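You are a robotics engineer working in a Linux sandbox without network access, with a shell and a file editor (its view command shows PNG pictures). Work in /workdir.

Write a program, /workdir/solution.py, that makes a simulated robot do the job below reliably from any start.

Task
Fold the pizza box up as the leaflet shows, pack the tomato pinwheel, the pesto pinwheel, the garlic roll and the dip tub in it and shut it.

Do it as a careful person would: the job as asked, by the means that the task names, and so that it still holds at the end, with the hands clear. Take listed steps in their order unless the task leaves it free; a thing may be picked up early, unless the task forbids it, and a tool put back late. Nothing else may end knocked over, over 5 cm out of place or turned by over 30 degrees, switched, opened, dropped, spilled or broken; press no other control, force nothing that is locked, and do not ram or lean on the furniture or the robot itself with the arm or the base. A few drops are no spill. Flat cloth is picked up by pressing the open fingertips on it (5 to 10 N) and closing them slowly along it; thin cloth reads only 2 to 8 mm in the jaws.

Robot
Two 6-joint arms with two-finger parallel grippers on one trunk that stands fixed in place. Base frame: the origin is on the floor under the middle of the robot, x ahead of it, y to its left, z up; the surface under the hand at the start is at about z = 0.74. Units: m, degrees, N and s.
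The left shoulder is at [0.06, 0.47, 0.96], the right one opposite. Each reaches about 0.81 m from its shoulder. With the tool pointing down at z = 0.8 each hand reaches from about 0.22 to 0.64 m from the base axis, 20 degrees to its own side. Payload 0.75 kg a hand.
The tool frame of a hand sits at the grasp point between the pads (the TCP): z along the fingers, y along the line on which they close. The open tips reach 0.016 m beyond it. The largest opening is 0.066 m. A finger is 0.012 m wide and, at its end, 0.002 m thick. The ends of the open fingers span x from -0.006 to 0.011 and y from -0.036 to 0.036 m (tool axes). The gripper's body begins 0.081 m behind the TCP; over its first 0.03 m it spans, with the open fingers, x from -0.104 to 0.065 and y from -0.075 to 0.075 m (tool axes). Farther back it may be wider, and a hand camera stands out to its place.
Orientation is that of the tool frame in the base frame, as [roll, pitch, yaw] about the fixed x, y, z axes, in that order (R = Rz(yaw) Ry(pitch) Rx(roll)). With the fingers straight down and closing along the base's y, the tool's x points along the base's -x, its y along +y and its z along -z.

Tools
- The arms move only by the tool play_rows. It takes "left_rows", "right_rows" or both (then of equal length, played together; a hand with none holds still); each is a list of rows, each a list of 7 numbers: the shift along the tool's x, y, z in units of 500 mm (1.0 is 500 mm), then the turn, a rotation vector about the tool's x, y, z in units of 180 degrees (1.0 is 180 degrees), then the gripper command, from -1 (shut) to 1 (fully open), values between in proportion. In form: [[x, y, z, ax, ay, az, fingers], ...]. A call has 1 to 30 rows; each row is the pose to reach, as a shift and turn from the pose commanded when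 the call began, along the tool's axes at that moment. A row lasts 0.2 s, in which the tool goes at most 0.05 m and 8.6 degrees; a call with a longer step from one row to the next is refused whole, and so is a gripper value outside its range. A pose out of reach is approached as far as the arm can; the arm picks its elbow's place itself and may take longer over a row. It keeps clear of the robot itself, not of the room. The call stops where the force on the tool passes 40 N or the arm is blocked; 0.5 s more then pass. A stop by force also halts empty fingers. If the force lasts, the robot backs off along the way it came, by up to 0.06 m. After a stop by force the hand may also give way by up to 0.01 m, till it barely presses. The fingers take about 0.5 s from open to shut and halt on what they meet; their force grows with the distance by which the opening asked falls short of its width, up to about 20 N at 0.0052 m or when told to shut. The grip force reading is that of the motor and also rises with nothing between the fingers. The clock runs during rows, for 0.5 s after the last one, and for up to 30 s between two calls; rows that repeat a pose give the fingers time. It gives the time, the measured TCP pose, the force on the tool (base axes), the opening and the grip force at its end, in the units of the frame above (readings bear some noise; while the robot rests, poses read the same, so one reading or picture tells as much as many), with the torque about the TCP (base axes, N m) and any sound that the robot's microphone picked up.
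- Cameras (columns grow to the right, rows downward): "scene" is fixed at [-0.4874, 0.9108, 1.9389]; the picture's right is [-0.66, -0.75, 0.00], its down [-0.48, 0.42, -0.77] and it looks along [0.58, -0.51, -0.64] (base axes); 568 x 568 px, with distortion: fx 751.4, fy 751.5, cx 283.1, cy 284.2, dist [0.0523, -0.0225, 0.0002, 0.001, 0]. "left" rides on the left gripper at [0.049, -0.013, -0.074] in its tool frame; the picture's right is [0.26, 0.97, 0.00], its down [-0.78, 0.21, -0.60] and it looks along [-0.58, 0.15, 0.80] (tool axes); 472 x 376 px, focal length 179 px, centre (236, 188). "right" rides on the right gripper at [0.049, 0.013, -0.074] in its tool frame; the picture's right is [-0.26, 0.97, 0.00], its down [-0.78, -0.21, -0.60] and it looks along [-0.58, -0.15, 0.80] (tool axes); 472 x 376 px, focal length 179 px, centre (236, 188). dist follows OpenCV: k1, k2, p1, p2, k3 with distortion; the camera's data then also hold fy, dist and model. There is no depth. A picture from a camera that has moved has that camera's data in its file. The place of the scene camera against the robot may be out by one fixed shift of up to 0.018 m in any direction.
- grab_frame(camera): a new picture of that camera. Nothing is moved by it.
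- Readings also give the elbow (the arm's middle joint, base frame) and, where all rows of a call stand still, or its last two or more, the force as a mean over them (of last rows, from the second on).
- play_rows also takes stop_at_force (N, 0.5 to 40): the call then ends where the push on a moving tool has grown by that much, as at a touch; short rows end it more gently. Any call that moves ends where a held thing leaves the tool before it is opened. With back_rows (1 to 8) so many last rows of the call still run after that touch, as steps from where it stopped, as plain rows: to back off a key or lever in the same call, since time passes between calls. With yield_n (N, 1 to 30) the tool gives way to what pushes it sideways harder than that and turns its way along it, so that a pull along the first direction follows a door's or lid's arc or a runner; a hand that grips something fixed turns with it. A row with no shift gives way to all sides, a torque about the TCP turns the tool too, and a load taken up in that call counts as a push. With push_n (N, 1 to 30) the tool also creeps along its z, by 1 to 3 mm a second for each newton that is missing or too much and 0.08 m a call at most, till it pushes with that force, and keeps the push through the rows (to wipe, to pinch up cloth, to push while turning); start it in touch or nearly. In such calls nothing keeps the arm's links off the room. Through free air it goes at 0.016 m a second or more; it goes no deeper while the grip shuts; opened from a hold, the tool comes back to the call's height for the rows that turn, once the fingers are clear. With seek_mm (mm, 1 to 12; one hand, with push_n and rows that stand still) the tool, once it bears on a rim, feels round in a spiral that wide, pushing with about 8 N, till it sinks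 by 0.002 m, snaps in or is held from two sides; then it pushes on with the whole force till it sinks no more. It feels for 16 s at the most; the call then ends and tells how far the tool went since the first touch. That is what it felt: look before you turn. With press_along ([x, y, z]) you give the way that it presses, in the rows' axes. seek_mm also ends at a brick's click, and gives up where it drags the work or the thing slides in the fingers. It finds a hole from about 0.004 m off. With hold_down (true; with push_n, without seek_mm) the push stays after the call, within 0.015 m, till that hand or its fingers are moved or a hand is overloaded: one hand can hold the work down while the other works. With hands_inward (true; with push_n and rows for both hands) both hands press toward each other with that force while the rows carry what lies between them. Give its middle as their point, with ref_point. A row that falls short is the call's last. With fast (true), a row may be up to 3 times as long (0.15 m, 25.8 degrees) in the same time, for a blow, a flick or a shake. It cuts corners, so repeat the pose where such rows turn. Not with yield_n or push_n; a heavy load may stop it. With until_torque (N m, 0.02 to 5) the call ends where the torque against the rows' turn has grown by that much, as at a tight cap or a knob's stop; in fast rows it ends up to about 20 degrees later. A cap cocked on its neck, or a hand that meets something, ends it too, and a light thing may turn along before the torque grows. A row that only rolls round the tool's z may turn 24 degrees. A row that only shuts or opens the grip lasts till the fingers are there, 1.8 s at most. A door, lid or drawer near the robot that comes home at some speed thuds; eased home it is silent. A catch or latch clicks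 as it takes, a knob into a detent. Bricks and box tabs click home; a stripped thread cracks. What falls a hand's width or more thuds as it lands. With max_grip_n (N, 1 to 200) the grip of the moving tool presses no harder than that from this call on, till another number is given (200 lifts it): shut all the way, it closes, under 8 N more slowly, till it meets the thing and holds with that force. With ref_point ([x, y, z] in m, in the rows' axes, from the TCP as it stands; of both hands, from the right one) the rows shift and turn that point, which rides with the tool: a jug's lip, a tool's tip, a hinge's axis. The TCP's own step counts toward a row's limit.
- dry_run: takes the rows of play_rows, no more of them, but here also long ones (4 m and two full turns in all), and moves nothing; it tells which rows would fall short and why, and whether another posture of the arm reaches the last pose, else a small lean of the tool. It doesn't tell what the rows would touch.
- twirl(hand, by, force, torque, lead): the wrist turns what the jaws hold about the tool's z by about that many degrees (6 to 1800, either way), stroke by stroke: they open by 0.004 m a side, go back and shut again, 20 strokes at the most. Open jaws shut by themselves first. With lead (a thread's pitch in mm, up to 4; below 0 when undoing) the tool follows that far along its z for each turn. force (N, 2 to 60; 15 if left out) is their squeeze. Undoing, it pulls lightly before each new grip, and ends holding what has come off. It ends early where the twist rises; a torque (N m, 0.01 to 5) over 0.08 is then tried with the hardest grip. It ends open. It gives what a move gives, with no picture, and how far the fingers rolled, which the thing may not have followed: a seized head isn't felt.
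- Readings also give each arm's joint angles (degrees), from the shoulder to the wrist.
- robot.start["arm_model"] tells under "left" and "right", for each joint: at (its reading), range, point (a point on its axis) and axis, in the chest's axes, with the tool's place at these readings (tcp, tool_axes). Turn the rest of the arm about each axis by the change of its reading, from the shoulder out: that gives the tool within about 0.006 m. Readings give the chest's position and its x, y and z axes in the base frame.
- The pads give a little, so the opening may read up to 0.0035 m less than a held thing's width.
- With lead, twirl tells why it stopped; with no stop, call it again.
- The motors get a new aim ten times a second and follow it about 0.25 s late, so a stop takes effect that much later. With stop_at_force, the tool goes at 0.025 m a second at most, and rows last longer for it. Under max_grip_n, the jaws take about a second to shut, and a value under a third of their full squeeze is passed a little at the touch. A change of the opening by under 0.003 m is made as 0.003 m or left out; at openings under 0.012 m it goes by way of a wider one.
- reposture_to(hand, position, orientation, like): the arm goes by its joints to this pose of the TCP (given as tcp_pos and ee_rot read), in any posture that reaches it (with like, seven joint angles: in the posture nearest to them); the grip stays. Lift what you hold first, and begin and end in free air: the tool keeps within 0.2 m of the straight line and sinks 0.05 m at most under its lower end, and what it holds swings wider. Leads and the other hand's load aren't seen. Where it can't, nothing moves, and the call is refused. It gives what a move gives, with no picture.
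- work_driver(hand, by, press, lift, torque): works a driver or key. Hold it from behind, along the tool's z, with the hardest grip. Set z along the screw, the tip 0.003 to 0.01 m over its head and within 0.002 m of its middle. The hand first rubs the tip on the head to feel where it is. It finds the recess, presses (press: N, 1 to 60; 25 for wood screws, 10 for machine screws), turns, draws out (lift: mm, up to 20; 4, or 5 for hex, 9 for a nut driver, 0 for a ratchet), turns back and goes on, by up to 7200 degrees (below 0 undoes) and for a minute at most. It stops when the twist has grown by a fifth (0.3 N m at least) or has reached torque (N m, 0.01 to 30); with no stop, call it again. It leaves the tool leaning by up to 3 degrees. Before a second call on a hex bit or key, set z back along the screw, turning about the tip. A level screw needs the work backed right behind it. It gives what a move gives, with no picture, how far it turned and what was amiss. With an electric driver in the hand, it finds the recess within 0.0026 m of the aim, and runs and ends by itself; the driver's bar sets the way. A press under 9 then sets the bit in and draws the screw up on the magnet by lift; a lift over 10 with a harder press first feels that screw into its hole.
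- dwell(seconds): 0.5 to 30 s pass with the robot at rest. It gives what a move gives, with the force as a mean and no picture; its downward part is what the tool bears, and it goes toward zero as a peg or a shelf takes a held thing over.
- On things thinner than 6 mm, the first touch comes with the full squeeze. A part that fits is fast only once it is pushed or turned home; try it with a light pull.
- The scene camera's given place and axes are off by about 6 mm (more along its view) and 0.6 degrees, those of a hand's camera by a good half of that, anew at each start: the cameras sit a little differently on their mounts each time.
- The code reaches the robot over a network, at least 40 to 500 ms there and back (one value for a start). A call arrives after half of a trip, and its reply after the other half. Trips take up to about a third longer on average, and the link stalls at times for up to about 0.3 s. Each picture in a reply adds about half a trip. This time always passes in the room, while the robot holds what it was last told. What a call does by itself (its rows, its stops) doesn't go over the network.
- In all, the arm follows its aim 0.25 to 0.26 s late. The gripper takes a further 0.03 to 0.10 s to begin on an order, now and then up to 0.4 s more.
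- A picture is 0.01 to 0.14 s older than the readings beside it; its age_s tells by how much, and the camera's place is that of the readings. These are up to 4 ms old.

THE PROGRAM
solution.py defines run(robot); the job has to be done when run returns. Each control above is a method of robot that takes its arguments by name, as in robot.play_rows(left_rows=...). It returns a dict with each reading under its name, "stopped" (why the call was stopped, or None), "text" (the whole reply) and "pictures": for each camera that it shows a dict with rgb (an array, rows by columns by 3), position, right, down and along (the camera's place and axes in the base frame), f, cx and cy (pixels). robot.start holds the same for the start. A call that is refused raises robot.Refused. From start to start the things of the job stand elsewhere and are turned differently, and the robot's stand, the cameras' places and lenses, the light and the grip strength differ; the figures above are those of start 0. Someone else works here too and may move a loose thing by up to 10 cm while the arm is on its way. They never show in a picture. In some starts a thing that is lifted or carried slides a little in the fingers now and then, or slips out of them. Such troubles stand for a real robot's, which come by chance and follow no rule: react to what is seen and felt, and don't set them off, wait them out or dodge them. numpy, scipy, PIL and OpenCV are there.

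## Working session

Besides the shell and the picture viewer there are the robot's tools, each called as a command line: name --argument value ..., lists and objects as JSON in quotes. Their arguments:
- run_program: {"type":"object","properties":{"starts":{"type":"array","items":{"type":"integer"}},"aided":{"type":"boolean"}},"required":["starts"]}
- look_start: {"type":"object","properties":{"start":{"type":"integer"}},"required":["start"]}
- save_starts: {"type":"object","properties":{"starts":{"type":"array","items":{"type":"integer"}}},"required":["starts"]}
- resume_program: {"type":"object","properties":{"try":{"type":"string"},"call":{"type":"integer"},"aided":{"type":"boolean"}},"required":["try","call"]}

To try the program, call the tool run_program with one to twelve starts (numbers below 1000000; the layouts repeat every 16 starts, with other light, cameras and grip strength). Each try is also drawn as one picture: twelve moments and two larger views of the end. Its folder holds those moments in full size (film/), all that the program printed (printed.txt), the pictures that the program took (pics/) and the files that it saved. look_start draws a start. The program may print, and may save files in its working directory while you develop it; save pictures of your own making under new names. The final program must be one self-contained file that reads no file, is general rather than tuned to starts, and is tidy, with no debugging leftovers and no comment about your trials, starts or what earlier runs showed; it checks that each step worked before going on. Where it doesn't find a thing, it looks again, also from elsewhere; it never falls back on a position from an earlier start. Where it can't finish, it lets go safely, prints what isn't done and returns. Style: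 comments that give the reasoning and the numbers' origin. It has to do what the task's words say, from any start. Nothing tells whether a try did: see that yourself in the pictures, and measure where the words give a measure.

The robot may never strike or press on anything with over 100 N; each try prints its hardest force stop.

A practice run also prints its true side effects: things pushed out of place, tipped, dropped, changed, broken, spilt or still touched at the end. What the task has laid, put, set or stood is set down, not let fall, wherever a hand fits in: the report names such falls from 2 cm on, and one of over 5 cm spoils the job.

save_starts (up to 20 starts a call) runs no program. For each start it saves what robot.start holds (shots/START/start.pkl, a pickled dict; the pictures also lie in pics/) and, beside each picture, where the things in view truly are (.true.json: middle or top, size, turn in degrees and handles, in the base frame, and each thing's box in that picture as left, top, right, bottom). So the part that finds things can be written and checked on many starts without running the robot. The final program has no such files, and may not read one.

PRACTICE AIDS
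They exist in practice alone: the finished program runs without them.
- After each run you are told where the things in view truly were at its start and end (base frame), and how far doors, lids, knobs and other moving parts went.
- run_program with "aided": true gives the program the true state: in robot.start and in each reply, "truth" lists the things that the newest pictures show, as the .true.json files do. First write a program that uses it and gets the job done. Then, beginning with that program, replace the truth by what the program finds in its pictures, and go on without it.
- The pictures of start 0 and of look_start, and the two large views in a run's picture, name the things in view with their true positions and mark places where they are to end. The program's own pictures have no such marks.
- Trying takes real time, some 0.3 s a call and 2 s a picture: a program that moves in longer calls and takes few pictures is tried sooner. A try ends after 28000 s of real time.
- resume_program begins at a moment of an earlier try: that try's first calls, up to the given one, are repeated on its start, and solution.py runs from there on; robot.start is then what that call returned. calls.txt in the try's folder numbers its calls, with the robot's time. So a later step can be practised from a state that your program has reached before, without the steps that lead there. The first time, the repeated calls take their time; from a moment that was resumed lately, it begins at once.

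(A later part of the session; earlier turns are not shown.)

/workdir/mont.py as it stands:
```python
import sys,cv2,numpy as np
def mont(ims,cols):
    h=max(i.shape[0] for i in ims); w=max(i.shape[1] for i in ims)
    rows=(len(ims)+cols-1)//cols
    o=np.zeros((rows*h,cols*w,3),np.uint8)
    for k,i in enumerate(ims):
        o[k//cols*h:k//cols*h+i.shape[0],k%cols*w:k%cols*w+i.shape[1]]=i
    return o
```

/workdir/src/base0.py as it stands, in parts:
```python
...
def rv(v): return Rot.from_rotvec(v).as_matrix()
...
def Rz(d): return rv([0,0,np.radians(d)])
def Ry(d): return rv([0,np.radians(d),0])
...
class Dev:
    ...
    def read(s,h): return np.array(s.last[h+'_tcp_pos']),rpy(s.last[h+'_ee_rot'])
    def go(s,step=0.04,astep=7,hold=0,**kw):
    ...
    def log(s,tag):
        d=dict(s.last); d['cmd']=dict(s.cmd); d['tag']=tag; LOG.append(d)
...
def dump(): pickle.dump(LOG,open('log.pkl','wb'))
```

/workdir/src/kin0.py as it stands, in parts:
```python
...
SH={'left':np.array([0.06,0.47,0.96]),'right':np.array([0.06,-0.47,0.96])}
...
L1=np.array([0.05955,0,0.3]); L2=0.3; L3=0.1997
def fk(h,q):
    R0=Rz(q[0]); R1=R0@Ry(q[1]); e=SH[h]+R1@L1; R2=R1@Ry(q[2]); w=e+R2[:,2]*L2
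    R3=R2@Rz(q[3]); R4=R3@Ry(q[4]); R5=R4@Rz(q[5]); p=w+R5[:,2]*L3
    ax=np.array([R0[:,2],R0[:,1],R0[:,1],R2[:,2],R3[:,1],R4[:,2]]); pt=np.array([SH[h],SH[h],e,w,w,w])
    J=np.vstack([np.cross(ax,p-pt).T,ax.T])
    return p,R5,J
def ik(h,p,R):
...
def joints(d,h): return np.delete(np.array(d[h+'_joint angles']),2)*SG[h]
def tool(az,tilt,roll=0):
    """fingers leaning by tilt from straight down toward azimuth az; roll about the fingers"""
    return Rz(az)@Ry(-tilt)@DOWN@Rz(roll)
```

```bash
cd /workdir; cat > src/vis0.py <<'E'
from scipy.ndimage import map_coordinates
TABLE=0.74; CARD=0.003
def mirror(P): return [(-x,y) for x,y in P[::-1]]
def sym(P): return P+mirror(P)
WING=[(77.3,-139.5),(86,-141.5),(94,-146.5),(102,-154),(110,-166),(117,-184),(117,-274),(77.3,-291)]
# name: parent, a point on the crease, crease axis, outline (flat blank, mm)
PAN={'base':(None,None,None,sym([(81.5,-86.5),(81.5,86.5)])),
 'front':('base',(0,86.5),(1,0),sym([(81.2,86.5),(81.2,136.5)])),
 'top':('front',(0,136.5),(1,0),sym([(77.8,136.5),(77.8,143.6)])),
 'inner':('top',(0,143.6),(1,0),sym([(77.8,143.6),(75,192),(62,192),(60,195),(29,195),(27,192)])),
 'back':('base',(0,-86.5),(-1,0),sym([(81.2,-136.6),(81.2,-86.5)])),
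 'lid':('back',(0,-136.6),(-1,0),sym([(77.3,-299.5),(77.3,-136.6)])),
 'flap':('lid',(0,-299.5),(-1,0),sym([(60,-340),(71,-299.5)]))}
for s_,n_ in((1,'L'),(-1,'R')):
    f_=(lambda P:P) if s_>0 else mirror
    PAN['side'+n_]=('base',(81.5*s_,0),(0,-s_),f_([(81.5,-83.3),(131.5,-83.3),(131.5,83.3),(81.5,83.3)]))
    PAN['fear'+n_]=('side'+n_,(0,83.3),(1,0),f_([(83.5,83.3),(130,83.3),(130,124),(119,141.5),(83.5,141.5)]))
    PAN['bear'+n_]=('side'+n_,(0,-83.3),(-1,0),f_([(83.5,-139.3),(120,-139.3),(129.5,-121),(129.5,-83.3),(83.5,-83.3)]))
    PAN['wing'+n_]=('lid',(77.3*s_,0),(0,-s_),f_(WING[::-1]))
def proj(c,P):
    Q=(P-c['position'])@np.array([c['right'],c['down'],c['along']]).T
    x=Q[...,:2]/np.maximum(Q[...,2:],1e-3)
    if 'dist' in c:
        k1,k2,p1,p2,k3=c['dist']; r2=np.minimum((x**2).sum(-1,keepdims=True),1); a,b=x[...,:1],x[...,1:]
        x=x*(1+k1*r2+k2*r2**2+k3*r2**3)+np.concatenate([2*p1*a*b+p2*(r2+2*a*a),p1*(r2+2*b*b)+2*p2*a*b],-1)
    return x*[c['f'],c.get('fy',c['f'])]+[c['cx']-.5,c['cy']-.5]
def inside(poly,p):
    a=poly[:,None]; b=np.roll(poly,-1,0)[:,None]
    return ((((a[...,1]>p[:,1])!=(b[...,1]>p[:,1]))&(p[:,0]<(b[...,0]-a[...,0])*(p[:,1]-a[...,1])/(b[...,1]-a[...,1]+1e-12)+a[...,0])).sum(0)%2)==1
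def flat_edges():
    out=[]
    for n,(par,pv,ax,poly) in PAN.items():
        P=np.array(poly,float)
        for i,(a,b) in enumerate(zip(P,np.roll(P,-1,0))):
            L=np.linalg.norm(b-a); 
            if L<5: continue
            k=max(1,int(L/4)); t=(b-a)/L; nn=np.array([t[1],-t[0]])
            pts=a+np.outer(1.5+(np.arange(k)+.5)/k*(L-3),t)
            ok=np.ones(k,bool)
            for m in PAN:
                if m!=n: ok&=~inside(np.array(PAN[m][3],float),pts+nn*4)
            out+=[(n,i,p,nn) for p in pts[ok]]
    return out
def moved(c,x,o):
    R=rv(x[3:]); d=dict(c); d['position']=o+R@(c['position']-o)+x[:3]
    for k in('right','down','along'): d[k]=R@c[k]
    return d
def fit_flat(c,cen,yaw,o,sig=(0.008,4),ranges=(25,15,8,5,3,3,3),x=None):
    E=flat_edges(); B=Rz(yaw)
    P=np.array([[*e[2],0] for e in E])/1000@B.T+[cen[0],cen[1],TABLE+CARD]; N=np.array([[*e[3],0] for e in E])@B.T
    im=c['rgb'].astype(np.float32); ch=cv2.GaussianBlur(im[...,0]-im[...,2],(0,0),.7); v=im.max(2)
    ref=np.percentile(ch,90); dark=cv2.dilate((cv2.blur(v,(5,5))<60).astype(np.uint8),np.ones((5,5)))
    x=np.zeros(6) if x is None else x.copy(); W=1/np.array([sig[0]]*3+[np.radians(sig[1])]*3)
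    for r in ranges:
        cc=moved(c,x,o); u=proj(cc,P); t=proj(cc,P+np.cross([0,0,1],N)*.001)-u; n=np.c_[t[:,1],-t[:,0]]; n/=np.linalg.norm(n,axis=1)[:,None]
        n*=np.sign(((proj(cc,P+N*.001)-u)*n).sum(1))[:,None]
        s=np.arange(-r-2,r+2.1,.5); S=u[:,None]+s[None,:,None]*n[:,None]
        pr=map_coordinates(ch,[S[...,1],S[...,0]],order=1,cval=np.nan)
        g=pr[:,:-4]-pr[:,4:]; s=s[2:-2]
        g[map_coordinates(dark,[S[:,2:-2,1],S[:,2:-2,0]],order=0,cval=1)>0]=0; g=np.nan_to_num(g)
        k=np.clip(np.argmax(g*np.exp(-.3*(s/r)**2),1),1,len(s)-2); I=np.arange(len(k)); a,b,e=g[I,k-1],g[I,k],g[I,k+1]
        dd=s[k]+.5*np.clip((a-e)/(2*(a-2*b+e)-1e-9),-1,1); ok=(b>.2*ref)&(a>0)&(e>0)&((P-cc['position'])@cc['along']>.03)
        m=u+dd[:,None]*n
        for it in range(4):
            f=lambda y:((proj(moved(c,y,o),P[ok])-m[ok])*n[ok]).sum(1)
            r0=f(x); J=np.array([(f(x+1e-5*e)-r0)/1e-5 for e in np.eye(6)]).T
            w=1/(1+(r0/max(.5,r/6))**2)/max(.5,r/6)**2/4
            H=J.T@(J*w[:,None])+np.diag(W**2)
            x=x-np.linalg.solve(H,J.T@(w*r0)+W**2*x)
    r0=f(x)
    return dict(x=x,cov=np.linalg.inv(H),n=int(ok.sum()),good=int((abs(r0)<1).sum()),rms=np.median(abs(r0)),cam=moved(c,x,o),res=r0,ok=ok,E=E,P=P,N=N,m=m,nn=n)
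E
cat > t4.py <<'E'
for f in('base0','kin0','vis0'): exec(open(f'src/{f}.py').read())
from mont import mont
np.set_printoptions(precision=1,suppress=True,linewidth=200)
OUT={}
for run,cen,yaw in [('003_start13',(0.416,-0.017),8),('003_start12',(0.436,-0.010),-10)]:
  L=pickle.load(open(f'runs/{run}/log.pkl','rb')); ims=[]; OUT[run]=[]
  for d in L:
    if d['tag']=='go': last=d; continue
    for h,c in d['pictures'].items():
        if h=='scene': continue
        o=np.array(last[h+'_tcp_pos'])
        F=fit_flat(c,cen,yaw,o); q=joints(last,h)
        OUT[run].append((h,last,F,c))
        print(h,F['x'][:3]*1000,np.degrees(F['x'][3:]),F['n'],F['good'],round(F['rms'],2),np.sqrt(np.diag(F['cov']))[:3]*1000,q.round())
        im=c['rgb'][...,::-1].copy()
        for p in proj(F['cam'],F['P']): cv2.circle(im,tuple(np.clip(p,-99,999).round().astype(int)),1,(0,0,255),-1)
        ims.append(im[::-1,::-1])
  cv2.imwrite(f'v/{run}.png',mont(ims[::4][:12],4))
pickle.dump(OUT,open('cal.pkl','wb'))
E
python3 t4.py | head -44
```

```text
right [ 1.3  4.1 -0.1] [-0.7 -0.9  1.5] 178 165 0.12 [1.1 0.4 0.7] [43. 23. 97. -2. 53.  2.]
right [1.8 4.1 3.9] [ 0.2 -0.7  2.4] 111 110 0.09 [1.1 2.  0.8] [ 64.  46.  74. -36.  41.  49.]
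right [-1.1  4.2 -1.5] [-1.6 -1.2  1.3] 181 171 0.19 [0.8 0.5 1. ] [  31.   36.   76.   15.   54. -108.]
right [-1.1  7.1 -0.4] [-0.5 -1.3  2. ] 151 139 0.09 [0.6 0.4 0.5] [ 49.  32. 101. -13.  33. -22.]
right [ 0.1  4.5 -4.3] [-1.7 -1.3  1.6] 87 84 0.17 [0.8 0.6 0.9] [ 30.  27. 108.   1.  42.  43.]
right [ 1.1  5.  -2.3] [-0.7 -1.1  2.1] 113 106 0.22 [1.8 1.1 0.6] [44. 30. 89.  8. 34. 34.]
right [-2.2  2.4 -1.9] [-1.3 -1.8  1.2] 191 160 0.14 [0.9 0.3 0.2] [ 33.  30.  84.   1.  66. -22.]
right [ 2.1  7.3 -3.7] [-2.7 -0.1  0.5] 76 68 0.11 [1.9 2.7 1.2] [31. 31. 90. -2. 52. 21.]
right [ 2.2  4.2 -2.4] [-0.7 -0.7  2.1] 217 180 0.29 [0.8 0.3 0.6] [  33.   13.  115.   11.   46. -111.]
right [ 0.5  4.7 -4.9] [-0.7 -1.3  1.9] 137 127 0.09 [1.6 0.6 2.3] [ 34.  39.  81.  12.  48. -71.]
right [-0.5  4.4 -1.4] [-1.  -1.4  2. ] 227 172 0.19 [0.3 0.3 0.3] [ 36.  15. 116.  -1.  45.   0.]
right [ 1.3 10.3  1.1] [-1.6  0.3  0.6] 91 90 0.18 [1.6 2.6 0.8] [ 34.  22. 109.  -6.  30.  13.]
right [-4.8  3.9 -2. ] [-0.6 -2.5  1.8] 107 96 0.23 [0.9 0.4 1.4] [45. 32. 89. -1. 56. 25.]
right [-2.1 -0.1  1.6] [ 0.1 -1.7  1.7] 89 88 0.07 [1.9 3.2 3.1] [52. 46. 62. -6. 45. 81.]
right [-0.2 -3.2 -3.6] [-0.1 -1.4  1.9] 110 108 0.08 [2.  3.5 1.2] [ 41.  43.  72.  18.  49. -60.]
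right [-6.3  7.6 -3.3] [-1.6 -0.9  1.5] 182 181 0.13 [1.  0.8 0.9] [ 18.  15. 121.  62.  28. -52.]
right [-2.1  4.2 -2.7] [-0.8 -1.8  1.4] 153 130 0.18 [1.5 1.5 0.6] [ 47.  30.  83.  17.  54. -14.]
right [-2.9  6.  -4.2] [-1.  -0.5  2.5] 246 230 0.26 [0.3 0.4 0.6] [  18.    1.  143.   73.   34. -110.]
right [ 1.5  3.2 -3.3] [-1.1 -1.   1. ] 138 125 0.2 [1.4 0.5 1.8] [ 36.  44.  56.   2.  70. -60.]
right [0.1 2.6 0.2] [-0.1 -1.6  1.4] 140 139 0.13 [1.1 2.3 2. ] [ 61.  33.  80.   4.  58. -20.]
right [ 6.3  3.6 -8.5] [-1.7 -0.4  0.5] 63 53 0.17 [2.3 2.1 3.7] [39. 55. 52.  4. 67. -4.]
right [0.6 0.5 2.7] [ 0.6 -1.   1.8] 96 86 0.3 [0.9 1.5 1.4] [ 64.  47.  70.  -3.  46. -37.]
left [-6.  -8.1 -2. ] [ 4.3 -2.2 -4.8] 137 123 0.2 [1.  2.8 1. ] [ -57.   42.   82.   51.   33. -112.]
left [-0.2  0.5  0.3] [ 1.3 -2.9 -5.6] 199 197 0.2 [0.6 1.3 0.2] [-48.  37.  94. -15.  31.  38.]
left [-2.8 -8.5 -0.8] [ 3.3 -0.7 -4.8] 102 100 0.15 [1.4 5.  1.8] [ -62.   39.   93.   51.   32. -132.]
left [-2.7  0.6 -1.3] [ 1.7 -4.4 -4.4] 207 201 0.24 [0.5 0.9 0.4] [-34.  35.  95. -56.  38.  53.]
left [ 0.1 -3.6 -0.9] [ 0.7 -2.2 -6. ] 243 231 0.15 [0.5 0.3 0.6] [-58.  27.  91.  -1.  58.  37.]
left [-4.1 -2.9 -6.1] [-0.2 -5.7 -3. ] 139 132 0.19 [1.2 1.6 2.1] [-61.  45.  73. -37.  26. 110.]
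left [-7.  -0.6  0.4] [ 3.3 -2.5 -4.9] 156 145 0.21 [0.8 0.9 0.5] [-63.  44.  79.  46.  26. -68.]
left [-2.6 -3.3 -1.4] [ 1.6 -2.  -5.7] 60 60 0.05 [1.  4.7 1.5] [-55.  62.  39.   7.  66. -59.]
left [ 1.   1.4 -1.5] [ 0.6 -4.5 -4.6] 216 215 0.16 [0.9 1.1 0.3] [-42.  31.  97. -51.  41. 104.]
left [ 1.4 -0.7 -1.1] [ 0.7 -4.2 -4.9] 171 145 0.25 [1.1 0.7 0.7] [-49.  49.  61. -27.  44.  99.]
left [-1.6 -1.  -0. ] [ 1.  -1.4 -6.1] 179 163 0.22 [0.9 0.4 0.6] [-53.  38.  78.   2.  59. -23.]
left [-1.1 -1.3  1.1] [ 3.1 -1.9 -5.4] 113 105 0.23 [2.2 1.2 0.8] [-59.  50.  62.  32.  35. -13.]
left [-2.1 -2.7  1. ] [ 3.2 -2.3 -5.3] 163 162 0.14 [2.  1.5 1. ] [-56.  44.  79.  41.  28.  -2.]
left [-1.4 -9.1  0.9] [ 3.4 -0.2 -4.8] 95 95 0.12 [1.2 1.5 0.5] [-49.  57.  46.  17.  65. -64.]
left [-2.8 -6.9  8. ] [ 1.2  0.3 -5.9] 98 96 0.09 [2.6 2.1 2. ] [-42.  35.  79.   3.  61. -67.]
left [ 1.8  0.7 -0.2] [ 0.8 -2.6 -5.8] 277 244 0.21 [0.2 0.2 0.6] [-50.  21. 113. -17.  32.  24.]
left [-1.2 -1.3  0.6] [ 1.7 -2.1 -5.7] 180 173 0.18 [0.7 1.3 0.4] [-60.  54.  51.  10.  64.  25.]
left [ 2.5 -3.7  0.6] [ 0.7 -2.1 -6.2] 205 196 0.23 [0.5 0.2 0.2] [-49.  41.  82.  -5.  50.  67.]
left [-0.  -2.7  4.8] [ 0.8 -1.3 -5.6] 222 206 0.21 [0.2 0.3 0.6] [-54.  29.  99. -17.  41. -17.]
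left [ 1.1 -1.7  5.3] [ 0.8 -0.4 -5.8] 236 222 0.15 [0.2 0.2 0.5] [-54.  29.  98.  -4.  45. -12.]
left [-2.1 -0.   0. ] [ 1.5 -3.8 -4.9] 192 168 0.27 [0.7 0.7 0.7] [-62.  46.  60.  -3.  43.  24.]
left [ 0.5 -1.1  1.5] [ 1.9 -0.7 -6.4] 119 110 0.19 [2.3 1.5 0.9] [-57.  41.  75.  17.  40. -86.]Exception ignored on flushing sys.stdout:
BrokenPipeError: [Errno 32] Broken pipe
```

View /workdir/v/003_start13.png

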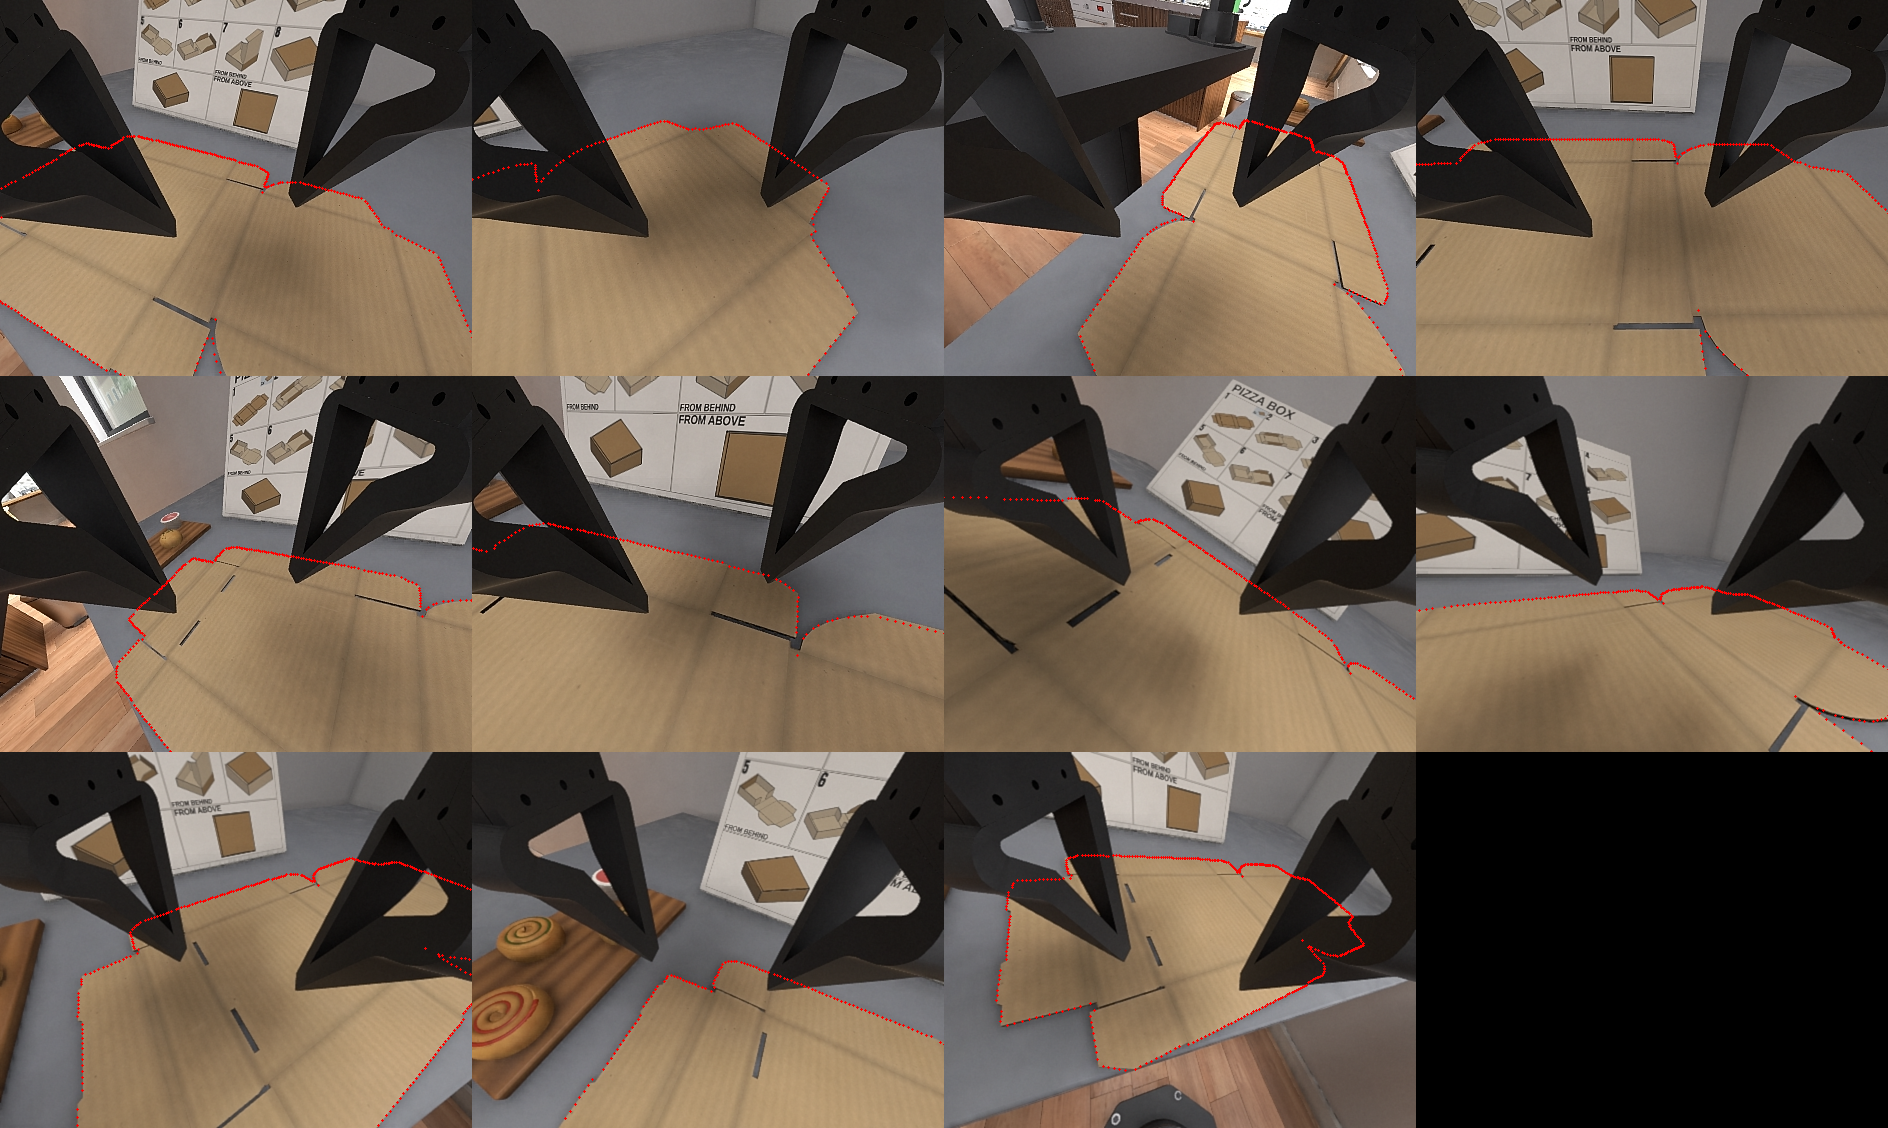

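```bash
cd /workdir; python3 t4.py >/dev/null; cat > t5.py <<'E'
for f in('base0','kin0','vis0'): exec(open(f'src/{f}.py').read())
from mont import mont
OUT=pickle.load(open('cal.pkl','rb'))
X,Y=np.meshgrid(np.arange(-140,140,.25),np.arange(205,-350,-.25))
acc=np.zeros(X.shape+(3,),np.float32); W=np.zeros(X.shape,np.float32)
for run,cen,yaw in [('003_start13',(0.416,-0.017),8),('003_start12',(0.436,-0.010),-10)]:
  for h,last,F,c in OUT[run]:
    if F['good']<150: continue
    P=np.stack([X,Y,0*X],-1)/1000@Rz(yaw).T+[*cen,.743]; cam=F['cam']
    u=proj(cam,P).astype(np.float32); im=c['rgb'][...,::-1]
    ok=cv2.erode((cv2.blur(im.max(2),(9,9))>62).astype(np.float32),np.ones((9,9)))
    v=P-cam['position']; D=np.linalg.norm(v,axis=-1)
    w=cv2.remap(ok,u[...,0],u[...,1],1)*(v@cam['along']>.03)*(-v[...,2]/D/D*.1)**6
    acc+=cv2.remap(im,u[...,0],u[...,1],cv2.INTER_CUBIC)*w[...,None]; W+=w
im=np.clip(acc/W[...,None].clip(1e-20)*1.2,0,255).astype(np.uint8)
for n,p in PAN.items():
    q=np.array(p[3]); q=np.c_[(q[:,0]+140)*4,(205-q[:,1])*4]
    for a in q: cv2.circle(im,tuple(a.round().astype(int)),2,(0,0,255),-1)
cv2.imwrite('v/a.png',im[:1100]); cv2.imwrite('v/b.png',im[1100:])
E
python3 t5.py
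```

```text
(no output)
```

View /workdir/v/a.png

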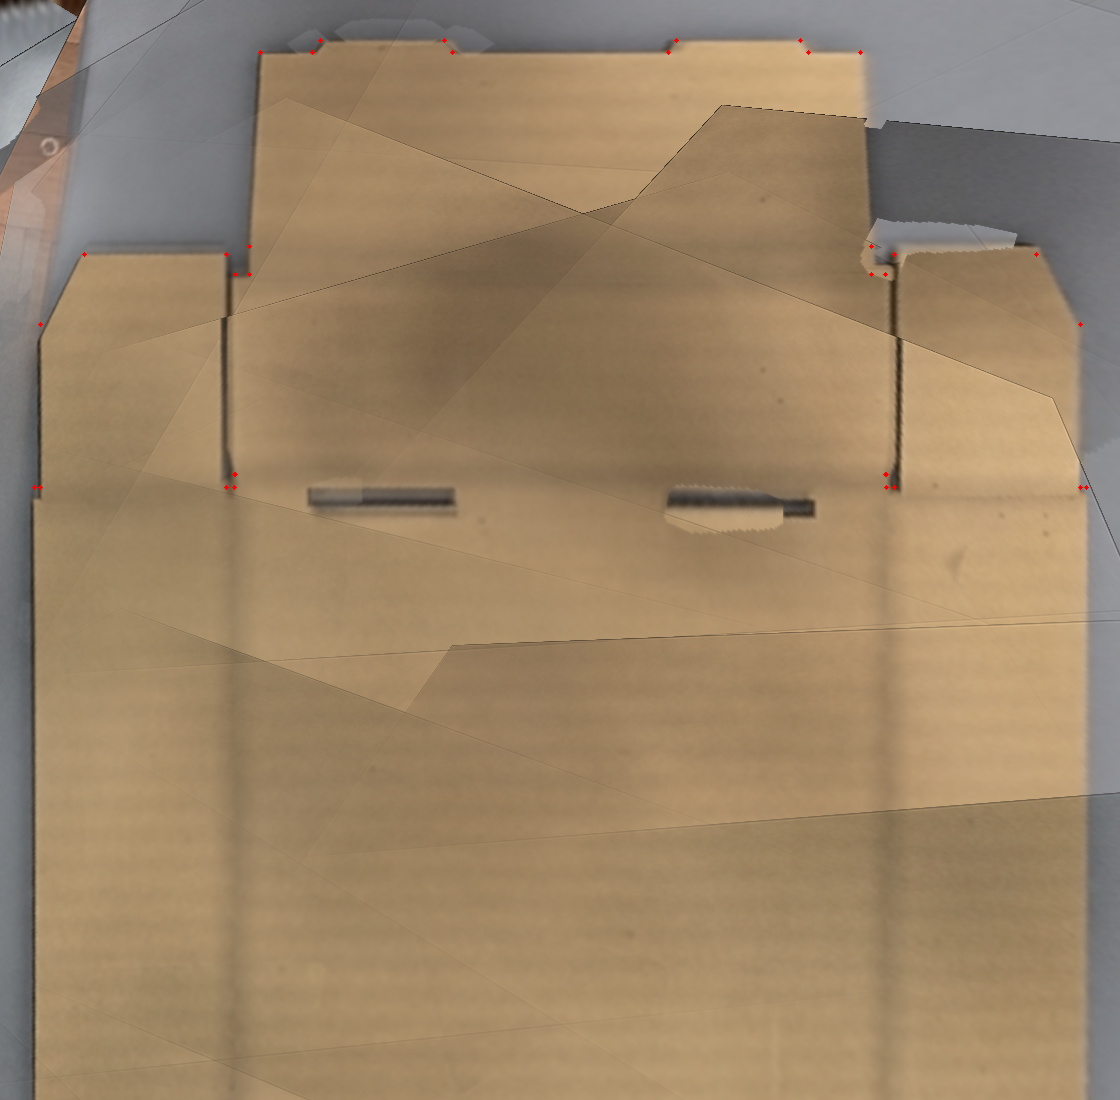

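View /workdir/v/b.png

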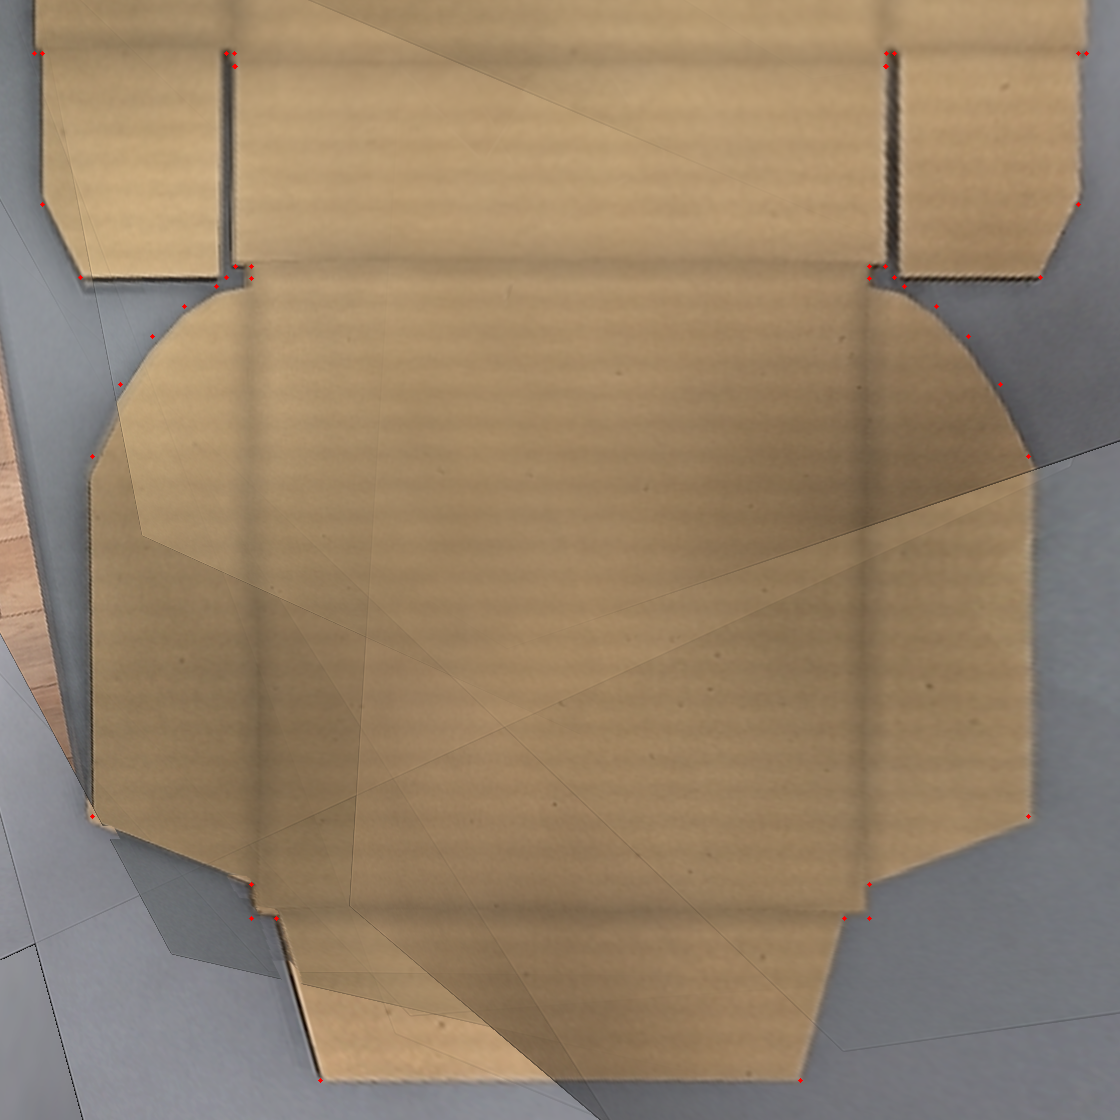

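```bash
cd /workdir; python3 - <<'E'
s=open('src/vis0.py').read()
a=s.index('WING='); b=s.index('def proj')
s=s[:a]+'''WING=[(77.3,-141.8),(86,-143),(94,-148),(102,-156),(110,-169),(117.7,-187.5),(117.3,-275.5),(77.3,-291)]
# name: parent, a point on the crease, crease axis, outline (flat blank, mm)
PAN={'base':(None,None,None,sym([(81.5,-86.5),(81.5,86.5)])),
 'front':('base',(0,86.5),(1,0),sym([(81.5,86.5),(81.5,136.5)])),
 'top':('front',(0,136.5),(1,0),sym([(77.8,136.5),(77.8,143.6)])),
 'inner':('top',(0,143.6),(1,0),sym([(77.8,143.6),(75.3,192),(62,192),(60,195),(29,195),(27,192)])),
 'back':('base',(0,-86.5),(-1,0),sym([(81.5,-136.6),(81.5,-86.5)])),
 'lid':('back',(0,-136.6),(-1,0),sym([(76.8,-299),(77.3,-136.6)])),
 'flap':('lid',(0,-299),(-1,0),sym([(60,-340.3),(71,-299)]))}
for s_,n_ in((1,'L'),(-1,'R')):
    f_=(lambda P:P) if s_>0 else mirror
    PAN['side'+n_]=('base',(81.5*s_,0),(0,-s_),f_([(81.5,-83.3),(131.5,-83.3),(131.5,83.3),(81.5,83.3)]))
    PAN['fear'+n_]=('side'+n_,(0,83.3),(1,0),f_([(84.8,83.3),(130,83.3),(130,123),(119.5,141.5),(84.8,141.5)]))
    PAN['bear'+n_]=('side'+n_,(0,-83.3),(-1,0),f_([(84.8,-139.3),(119.5,-139.3),(130,-120),(130,-83.3),(84.8,-83.3)]))
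    PAN['wing'+n_]=('lid',(77.3*s_,0),(0,-s_),f_(WING[::-1]))
SLOTS=[[(26.5,77),(26.5,81.5),(63.5,81.5),(63.5,77)]]; SLOTS.append(mirror(SLOTS[0]))
'''+s[b:]
s=s.replace('''def flat_edges():
    out=[]
    for n,(par,pv,ax,poly) in PAN.items():''','''def flat_edges():
    out=[]
    for n,poly in [(n,p[3]) for n,p in PAN.items()]+[('slot',p) for p in SLOTS]:''').replace("if m!=n: ok&=~inside(np.array(PAN[m][3],float),pts+nn*4)","if m!=n and n!='slot': ok&=~inside(np.array(PAN[m][3],float),pts+nn*2)").replace("if L<5: continue","if L<4: continue")
open('src/vis0.py','w').write(s)
E
cat > t6.py <<'E'
for f in('base0','kin0','vis0'): exec(open(f'src/{f}.py').read())
import collections
np.set_printoptions(precision=2,suppress=True,linewidth=200)
OUT=pickle.load(open('cal.pkl','rb'))
# per-edge residual in mm (outward +)
acc=collections.defaultdict(list)
for run in OUT:
  for h,last,F,c in OUT[run]:
    ok=F['ok']; P=F['P'][ok]; sc=((proj(F['cam'],P+F['N'][ok]*.001)-proj(F['cam'],P))*F['nn'][ok]).sum(1)
    for e,r,s in zip([e for e,o in zip(F['E'],ok) if o],F['res'],sc):
        if abs(r)<3 and s>.5: acc[e[0],e[1],tuple(np.round(e[3],1).tolist())].append(-r/s)
for k,v in sorted(acc.items()): print(k,len(v),round(np.median(v),2),end=' | ')
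print()
def grav(h,q):
    p,R,J=fk(h,q); R1=Rz(q[0])@Ry(q[1]); e=SH[h]+R1@L1; w=p-R[:,2]*L3
    ax=J[3:].T; pts=[SH[h],SH[h],e,w,w,w]; t=np.zeros(6)
    for first,m,c in((1,.8,SH[h]+R1@L1*.7),(2,.75,e+(w-e)*.6),(5,.9,w+R[:,2]*.09-R[:,0]*.012)):
        for j in range(first+1): t[j]+=ax[j]@np.cross(c-pts[j],[0,0,-9.81*m])
    return t
for run in OUT:
  for hh in('right','left'):
   for mode in (0,1,2):
    A=[];b=[];Ws=[]
    for h,last,F,c in OUT[run]:
        if h!=hh: continue
        q=joints(last,h); p,R,J=fk(h,q); g=grav(h,q); qc=ik(h,*last['cmd'][h])
        M=np.zeros((6,6)); M[:3,:3]=R; M[3:,3:]=R; r=c['position']-p; M[:3,3:]=np.cross(r,R.T).T
        Bx=np.zeros((6,3)); Bx[0,0]=Bx[1,1]=Bx[5,2]=1; Bx[:3,2]=np.cross([0,0,1],p-[.42,-.01,0])
        cols=[J*np.radians(3),M*np.r_[[.002]*3,[np.radians(.4)]*3],Bx*[.0004,.0004,np.radians(.3)]]
        if mode>0: cols.append(J*g*np.radians([0,.3,.3,1,1,3]))
        if mode>1: cols.append(np.block([[R,0*R],[0*R,R]])*np.r_[[.003]*3,[np.radians(3)]*3]); cols.append(np.eye(6)*np.r_[[.003]*3,[np.radians(1)]*3])
        A.append(np.hstack(cols)); b.append(F['x']); Ws.append(np.linalg.inv(F['cov']+np.diag(np.r_[[.0007]*3,[np.radians(.15)]*3]**2)))
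    H=sum(a.T@w@a for a,w in zip(A,Ws))+np.eye(A[0].shape[1]); x=np.linalg.solve(H,sum(a.T@w@y for a,w,y in zip(A,Ws,b)))
    res=np.array([y-a@x for a,y in zip(A,b)]); chi=np.mean([r@w@r for r,w in zip(res,Ws)])
    print(run,hh,mode,'chi',round(chi,1),np.median(abs(res),0)*np.r_[[1000]*3,[57.3]*3],'dq',x[:6]*3,'\n     ',x[6:])
E
python3 t4.py >/dev/null; python3 t6.py
```

```text
('back', 0, (1.0, -0.0)) 377 -0.56 | ('back', 2, (-1.0, -0.0)) 372 -0.06 | ('back', 3, (0.0, -1.0)) 46 -0.44 | ('bearL', 0, (0.0, -1.0)) 268 0.1 | ('bearL', 1, (0.9, -0.5)) 112 -0.3 | ('bearL', 2, (1.0, -0.0)) 256 -0.37 | ('bearL', 4, (-1.0, -0.0)) 427 -0.31 | ('bearR', 1, (-1.0, -0.0)) 172 -0.54 | ('bearR', 2, (-0.9, -0.5)) 69 -0.4 | ('bearR', 3, (0.0, -1.0)) 136 0.08 | ('bearR', 4, (1.0, -0.0)) 399 -0.02 | ('fearL', 1, (1.0, -0.0)) 182 -0.36 | ('fearL', 2, (0.9, 0.5)) 71 0.06 | ('fearL', 3, (0.0, 1.0)) 181 0.8 | ('fearL', 4, (-1.0, -0.0)) 133 -0.1 | ('fearR', 0, (0.0, 1.0)) 94 1.26 | ('fearR', 1, (-0.9, 0.5)) 52 0.12 | ('fearR', 2, (-1.0, -0.0)) 115 -0.45 | ('fearR', 4, (1.0, -0.0)) 243 0.0 | ('flap', 0, (1.0, -0.3)) 99 0.04 | ('flap', 2, (-1.0, -0.3)) 70 0.0 | ('flap', 3, (0.0, -1.0)) 215 -0.09 | ('front', 0, (1.0, -0.0)) 80 -0.0 | ('front', 1, (0.0, 1.0)) 22 0.64 | ('front', 2, (-1.0, -0.0)) 196 0.38 | ('inner', 0, (1.0, 0.1)) 209 0.23 | ('inner', 1, (0.0, 1.0)) 39 -0.09 | ('inner', 3, (0.0, 1.0)) 106 -0.14 | ('inner', 5, (0.0, 1.0)) 193 -0.06 | ('inner', 7, (0.0, 1.0)) 74 -0.0 | ('inner', 9, (0.0, 1.0)) 17 -0.01 | ('inner', 10, (-1.0, 0.1)) 189 0.31 | ('lid', 0, (1.0, -0.0)) 52 0.05 | ('lid', 2, (-1.0, -0.0)) 38 0.64 | ('lid', 3, (0.0, -1.0)) 17 -0.33 | ('sideL', 1, (1.0, -0.0)) 1097 0.02 | ('sideR', 1, (-1.0, -0.0)) 916 -0.03 | ('slot', 0, (1.0, -0.0)) 54 0.44 | ('slot', 1, (0.0, -1.0))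 452 -0.03 | ('slot', 2, (-1.0, -0.0)) 42 0.26 | ('slot', 3, (0.0, 1.0)) 459 -0.01 | ('top', 0, (1.0, -0.0)) 23 0.2 | ('top', 2, (-1.0, -0.0)) 16 0.57 | ('wingL', 0, (0.4, -0.9)) 125 0.13 | ('wingL', 1, (1.0, -0.0)) 266 0.62 | ('wingL', 2, (0.9, 0.4)) 154 0.15 | ('wingL', 3, (0.9, 0.5)) 101 -0.75 | ('wingL', 4, (0.7, 0.7)) 81 -0.96 | ('wingL', 5, (0.5, 0.8)) 75 -0.7 | ('wingL', 6, (0.1, 1.0)) 58 -0.25 | ('wingR', 0, (-0.1, 1.0)) 39 0.08 | ('wingR', 1, (-0.5, 0.8)) 44 -0.39 | ('wingR', 2, (-0.7, 0.7)) 38 -0.77 | ('wingR', 3, (-0.9, 0.5)) 61 -0.61 | ('wingR', 4, (-0.9, 0.4)) 78 0.09 | ('wingR', 5, (-1.0, -0.0)) 244 0.55 | ('wingR', 6, (-0.4, -0.9)) 47 0.14 | 
003_start13 right 0 chi 6.8 [0.83 0.72 0.58 0.17 0.24 0.17] dq [ 0.97  0.13 -0.43 -2.05 -0.15 -0.06] 
      [ 0.24 -0.31  1.39 -0.26 -0.26  0.06  0.45  0.99 -1.87]
003_start13 right 1 chi 6.5 [0.75 0.53 0.71 0.13 0.24 0.18] dq [ 0.96  0.61 -0.9  -1.98 -0.09 -0.14] 
      [ 0.22 -0.28  1.19 -0.15 -0.38  0.05  0.32  0.84 -1.99  0.   -0.16  0.36  0.44 -0.17 -0.51]
003_start13 right 2 chi 6.1 [0.74 0.44 0.71 0.16 0.26 0.19] dq [ 0.66  0.29 -0.78 -2.17 -0.17 -0.03] 
      [ 0.03 -0.05  0.38  0.04  0.09  0.02 -0.08  0.13 -1.05  0.   -0.1   0.45  0.51  0.1  -0.5   0.05 -0.08  0.57  0.   -0.06 -0.01 -0.56  0.98 -0.06  0.18  0.18  0.01]
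003_start13 left 0 chi 6.5 [0.65 0.96 0.64 0.07 0.26 0.14] dq [-0.46  0.46 -0.35  0.9  -0.58  5.17] 
      [ 0.39  0.05 -1.8  -1.03  1.17  0.2   0.25 -0.34  0.05]
003_start13 left 1 chi 6.4 [0.66 0.91 0.53 0.08 0.26 0.14] dq [-0.46  0.33 -0.39  0.91 -0.6   5.15] 
      [ 0.39  0.06 -1.73 -1.04  1.21  0.19  0.32 -0.43  0.01  0.    0.03  0.08 -0.09 -0.    0.48]
003_start13 left 2 chi 5.9 [0.66 0.81 0.65 0.1  0.27 0.13] dq [-0.48  0.68 -0.4   0.66 -0.6   2.57] 
      [ 0.22  0.1  -0.48 -0.05 -0.01  0.08  0.05 -0.02 -0.22  0.   -0.06  0.17 -0.09 -0.08  0.32  0.33  0.15 -0.73 -0.11  0.16  0.86  0.34 -0.14  0.51  0.05 -0.38 -0.06]
003_start12 right 0 chi 4.8 [0.58 0.78 0.57 0.11 0.13 0.14] dq [-0.21  0.23 -0.28  0.54 -0.12 -4.19] 
      [ 0.11  0.18  0.12  0.49  0.74 -0.22  0.12  0.13  0.12]
003_start12 right 1 chi 4.5 [0.76 0.83 0.55 0.12 0.12 0.12] dq [-0.19  0.58 -0.78  0.51 -0.16 -4.16] 
      [ 0.12  0.12 -0.01  0.44  0.75 -0.21  0.06  0.07  0.05  0.   -0.13  0.46 -0.25  0.02  0.12]
003_start12 right 2 chi 4.4 [0.56 0.75 0.59 0.11 0.11 0.12] dq [-0.13  0.48 -0.7   0.41 -0.18 -2.19] 
      [ 0.1   0.02  0.03  0.03  0.07 -0.11  0.02  0.    0.13  0.   -0.12  0.47 -0.23 -0.01  0.13  0.15  0.03  0.04  0.06  0.09 -0.73  0.17  0.   -0.05  0.1   0.09 -0.31]
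003_start12 left 0 chi 6.1 [0.74 1.01 0.84 0.16 0.22 0.18] dq [-0.87  0.09 -0.24  1.7  -0.51 -0.71] 
      [-0.78 -0.5  -1.19 -0.19 -0.28  0.11  0.51 -0.93  1.1 ]
003_start12 left 1 chi 6.0 [0.78 0.93 0.89 0.16 0.22 0.14] dq [-0.87  0.24 -0.47  1.71 -0.47 -0.73] 
      [-0.77 -0.53 -1.2  -0.21 -0.27  0.11  0.6  -1.03  1.02  0.   -0.06  0.24 -0.04 -0.26  0.35]
003_start12 left 2 chi 5.2 [0.74 0.97 0.75 0.15 0.23 0.18] dq [-0.69  0.13 -0.17  1.97 -0.5  -0.32] 
      [-0.24 -0.12 -0.46 -0.02 -0.15  0.03 -0.   -0.17  0.8   0.   -0.07  0.39  0.15 -0.37  0.35 -0.36 -0.18 -0.69 -0.05 -0.03 -0.11 -0.03 -1.27  0.25 -0.39  0.13  0.04]
```

```bash
cd /workdir; cat > src/e3.py <<'E'
def run(robot):
    d=Dev(robot)
    def rep(h,p,R):
        d.last=robot.reposture_to(hand=h,position=list(p),orientation=list(Rot.from_matrix(R).as_euler('xyz',degrees=True))); d.cmd[h]=(p,R); d.log('rep')
    for k,(x,y,z,t) in enumerate([(0.36,0.14,0.88,25),(0.47,0.09,0.86,35),(0.33,0.36,0.88,5)]):
        Q={}
        for h,s in(('left',1),('right',-1)):
            p=np.array([x,y*s,z]); R=tool(-40*s,t,20*s); rep(h,p,R); Q[h]=ik(h,p,R)
        if k==0: print(d.last['text'])
        for a in list(np.r_[np.arange(.5,3.1,.5),np.arange(2.5,-3.1,-.5),np.arange(-2.5,0.1,.5),3,-3,0,-3,3,0]):
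            d.go(**{h:fk(h,Q[h]+a*np.array([1 if h=='left' else -1,1,-1,1,1,1]))[:2] for h in Q})
        d.last=robot.dwell(seconds=5); d.log('dwell')
    dump()
E
cat src/base0.py src/kin0.py src/e3.py > solution.py; python3 -c "
import pickle
for i in range(16):
    s=pickle.load(open(f'shots/{i}/start.pkl','rb')); print(s['left_ee_rot'],s['right_ee_rot'],s['right_force'])"
```

```text
[179.8, -0.5, 180.0] [-179.2, -0.4, -179.9] [-0.1, 1.4, 0.5]
[179.7, -0.4, 180.0] [-179.3, -0.5, -180.0] [0.2, 0.4, -0.2]
[179.8, -0.6, -180.0] [-179.4, -0.5, -179.8] [-0.5, -0.2, 0.1]
[180.0, -0.6, -180.0] [-179.3, -0.4, -179.9] [0.1, 0.1, 0.8]
[179.8, -0.5, 180.0] [-179.4, -0.4, -179.9] [0.3, -0.9, -0.8]
[179.7, -0.6, 179.9] [-179.3, -0.5, 179.9] [0.8, 0.3, 0.9]
[179.7, -0.5, 180.0] [-179.3, -0.4, -179.9] [0.5, 0.0, 0.2]
[-180.0, -0.5, 179.8] [-179.3, -0.3, -180.0] [0.8, -0.4, 0.2]
[179.6, -0.4, 180.0] [-179.4, -0.5, -179.9] [-0.4, -1.2, 0.0]
[179.7, -0.5, 179.9] [-179.3, -0.4, -180.0] [0.4, -0.3, 0.4]
[179.9, -0.6, 179.9] [-179.3, -0.5, -179.9] [-0.4, 1.7, 0.4]
[179.8, -0.6, -180.0] [-179.3, -0.5, -179.9] [0.2, 1.2, -0.2]
[179.7, -0.6, -180.0] [-179.3, -0.4, -179.9] [0.3, -0.8, 0.1]
[179.9, -0.5, 179.9] [-179.3, -0.3, -179.9] [1.0, 0.6, 0.3]
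[179.7, -0.4, 179.9] [-179.3, -0.4, -179.9] [-0.1, -0.9, -0.2]
[179.7, -0.3, -180.0] [-179.3, -0.5, -180.0] [0.5, 0.9, 0.2]
```

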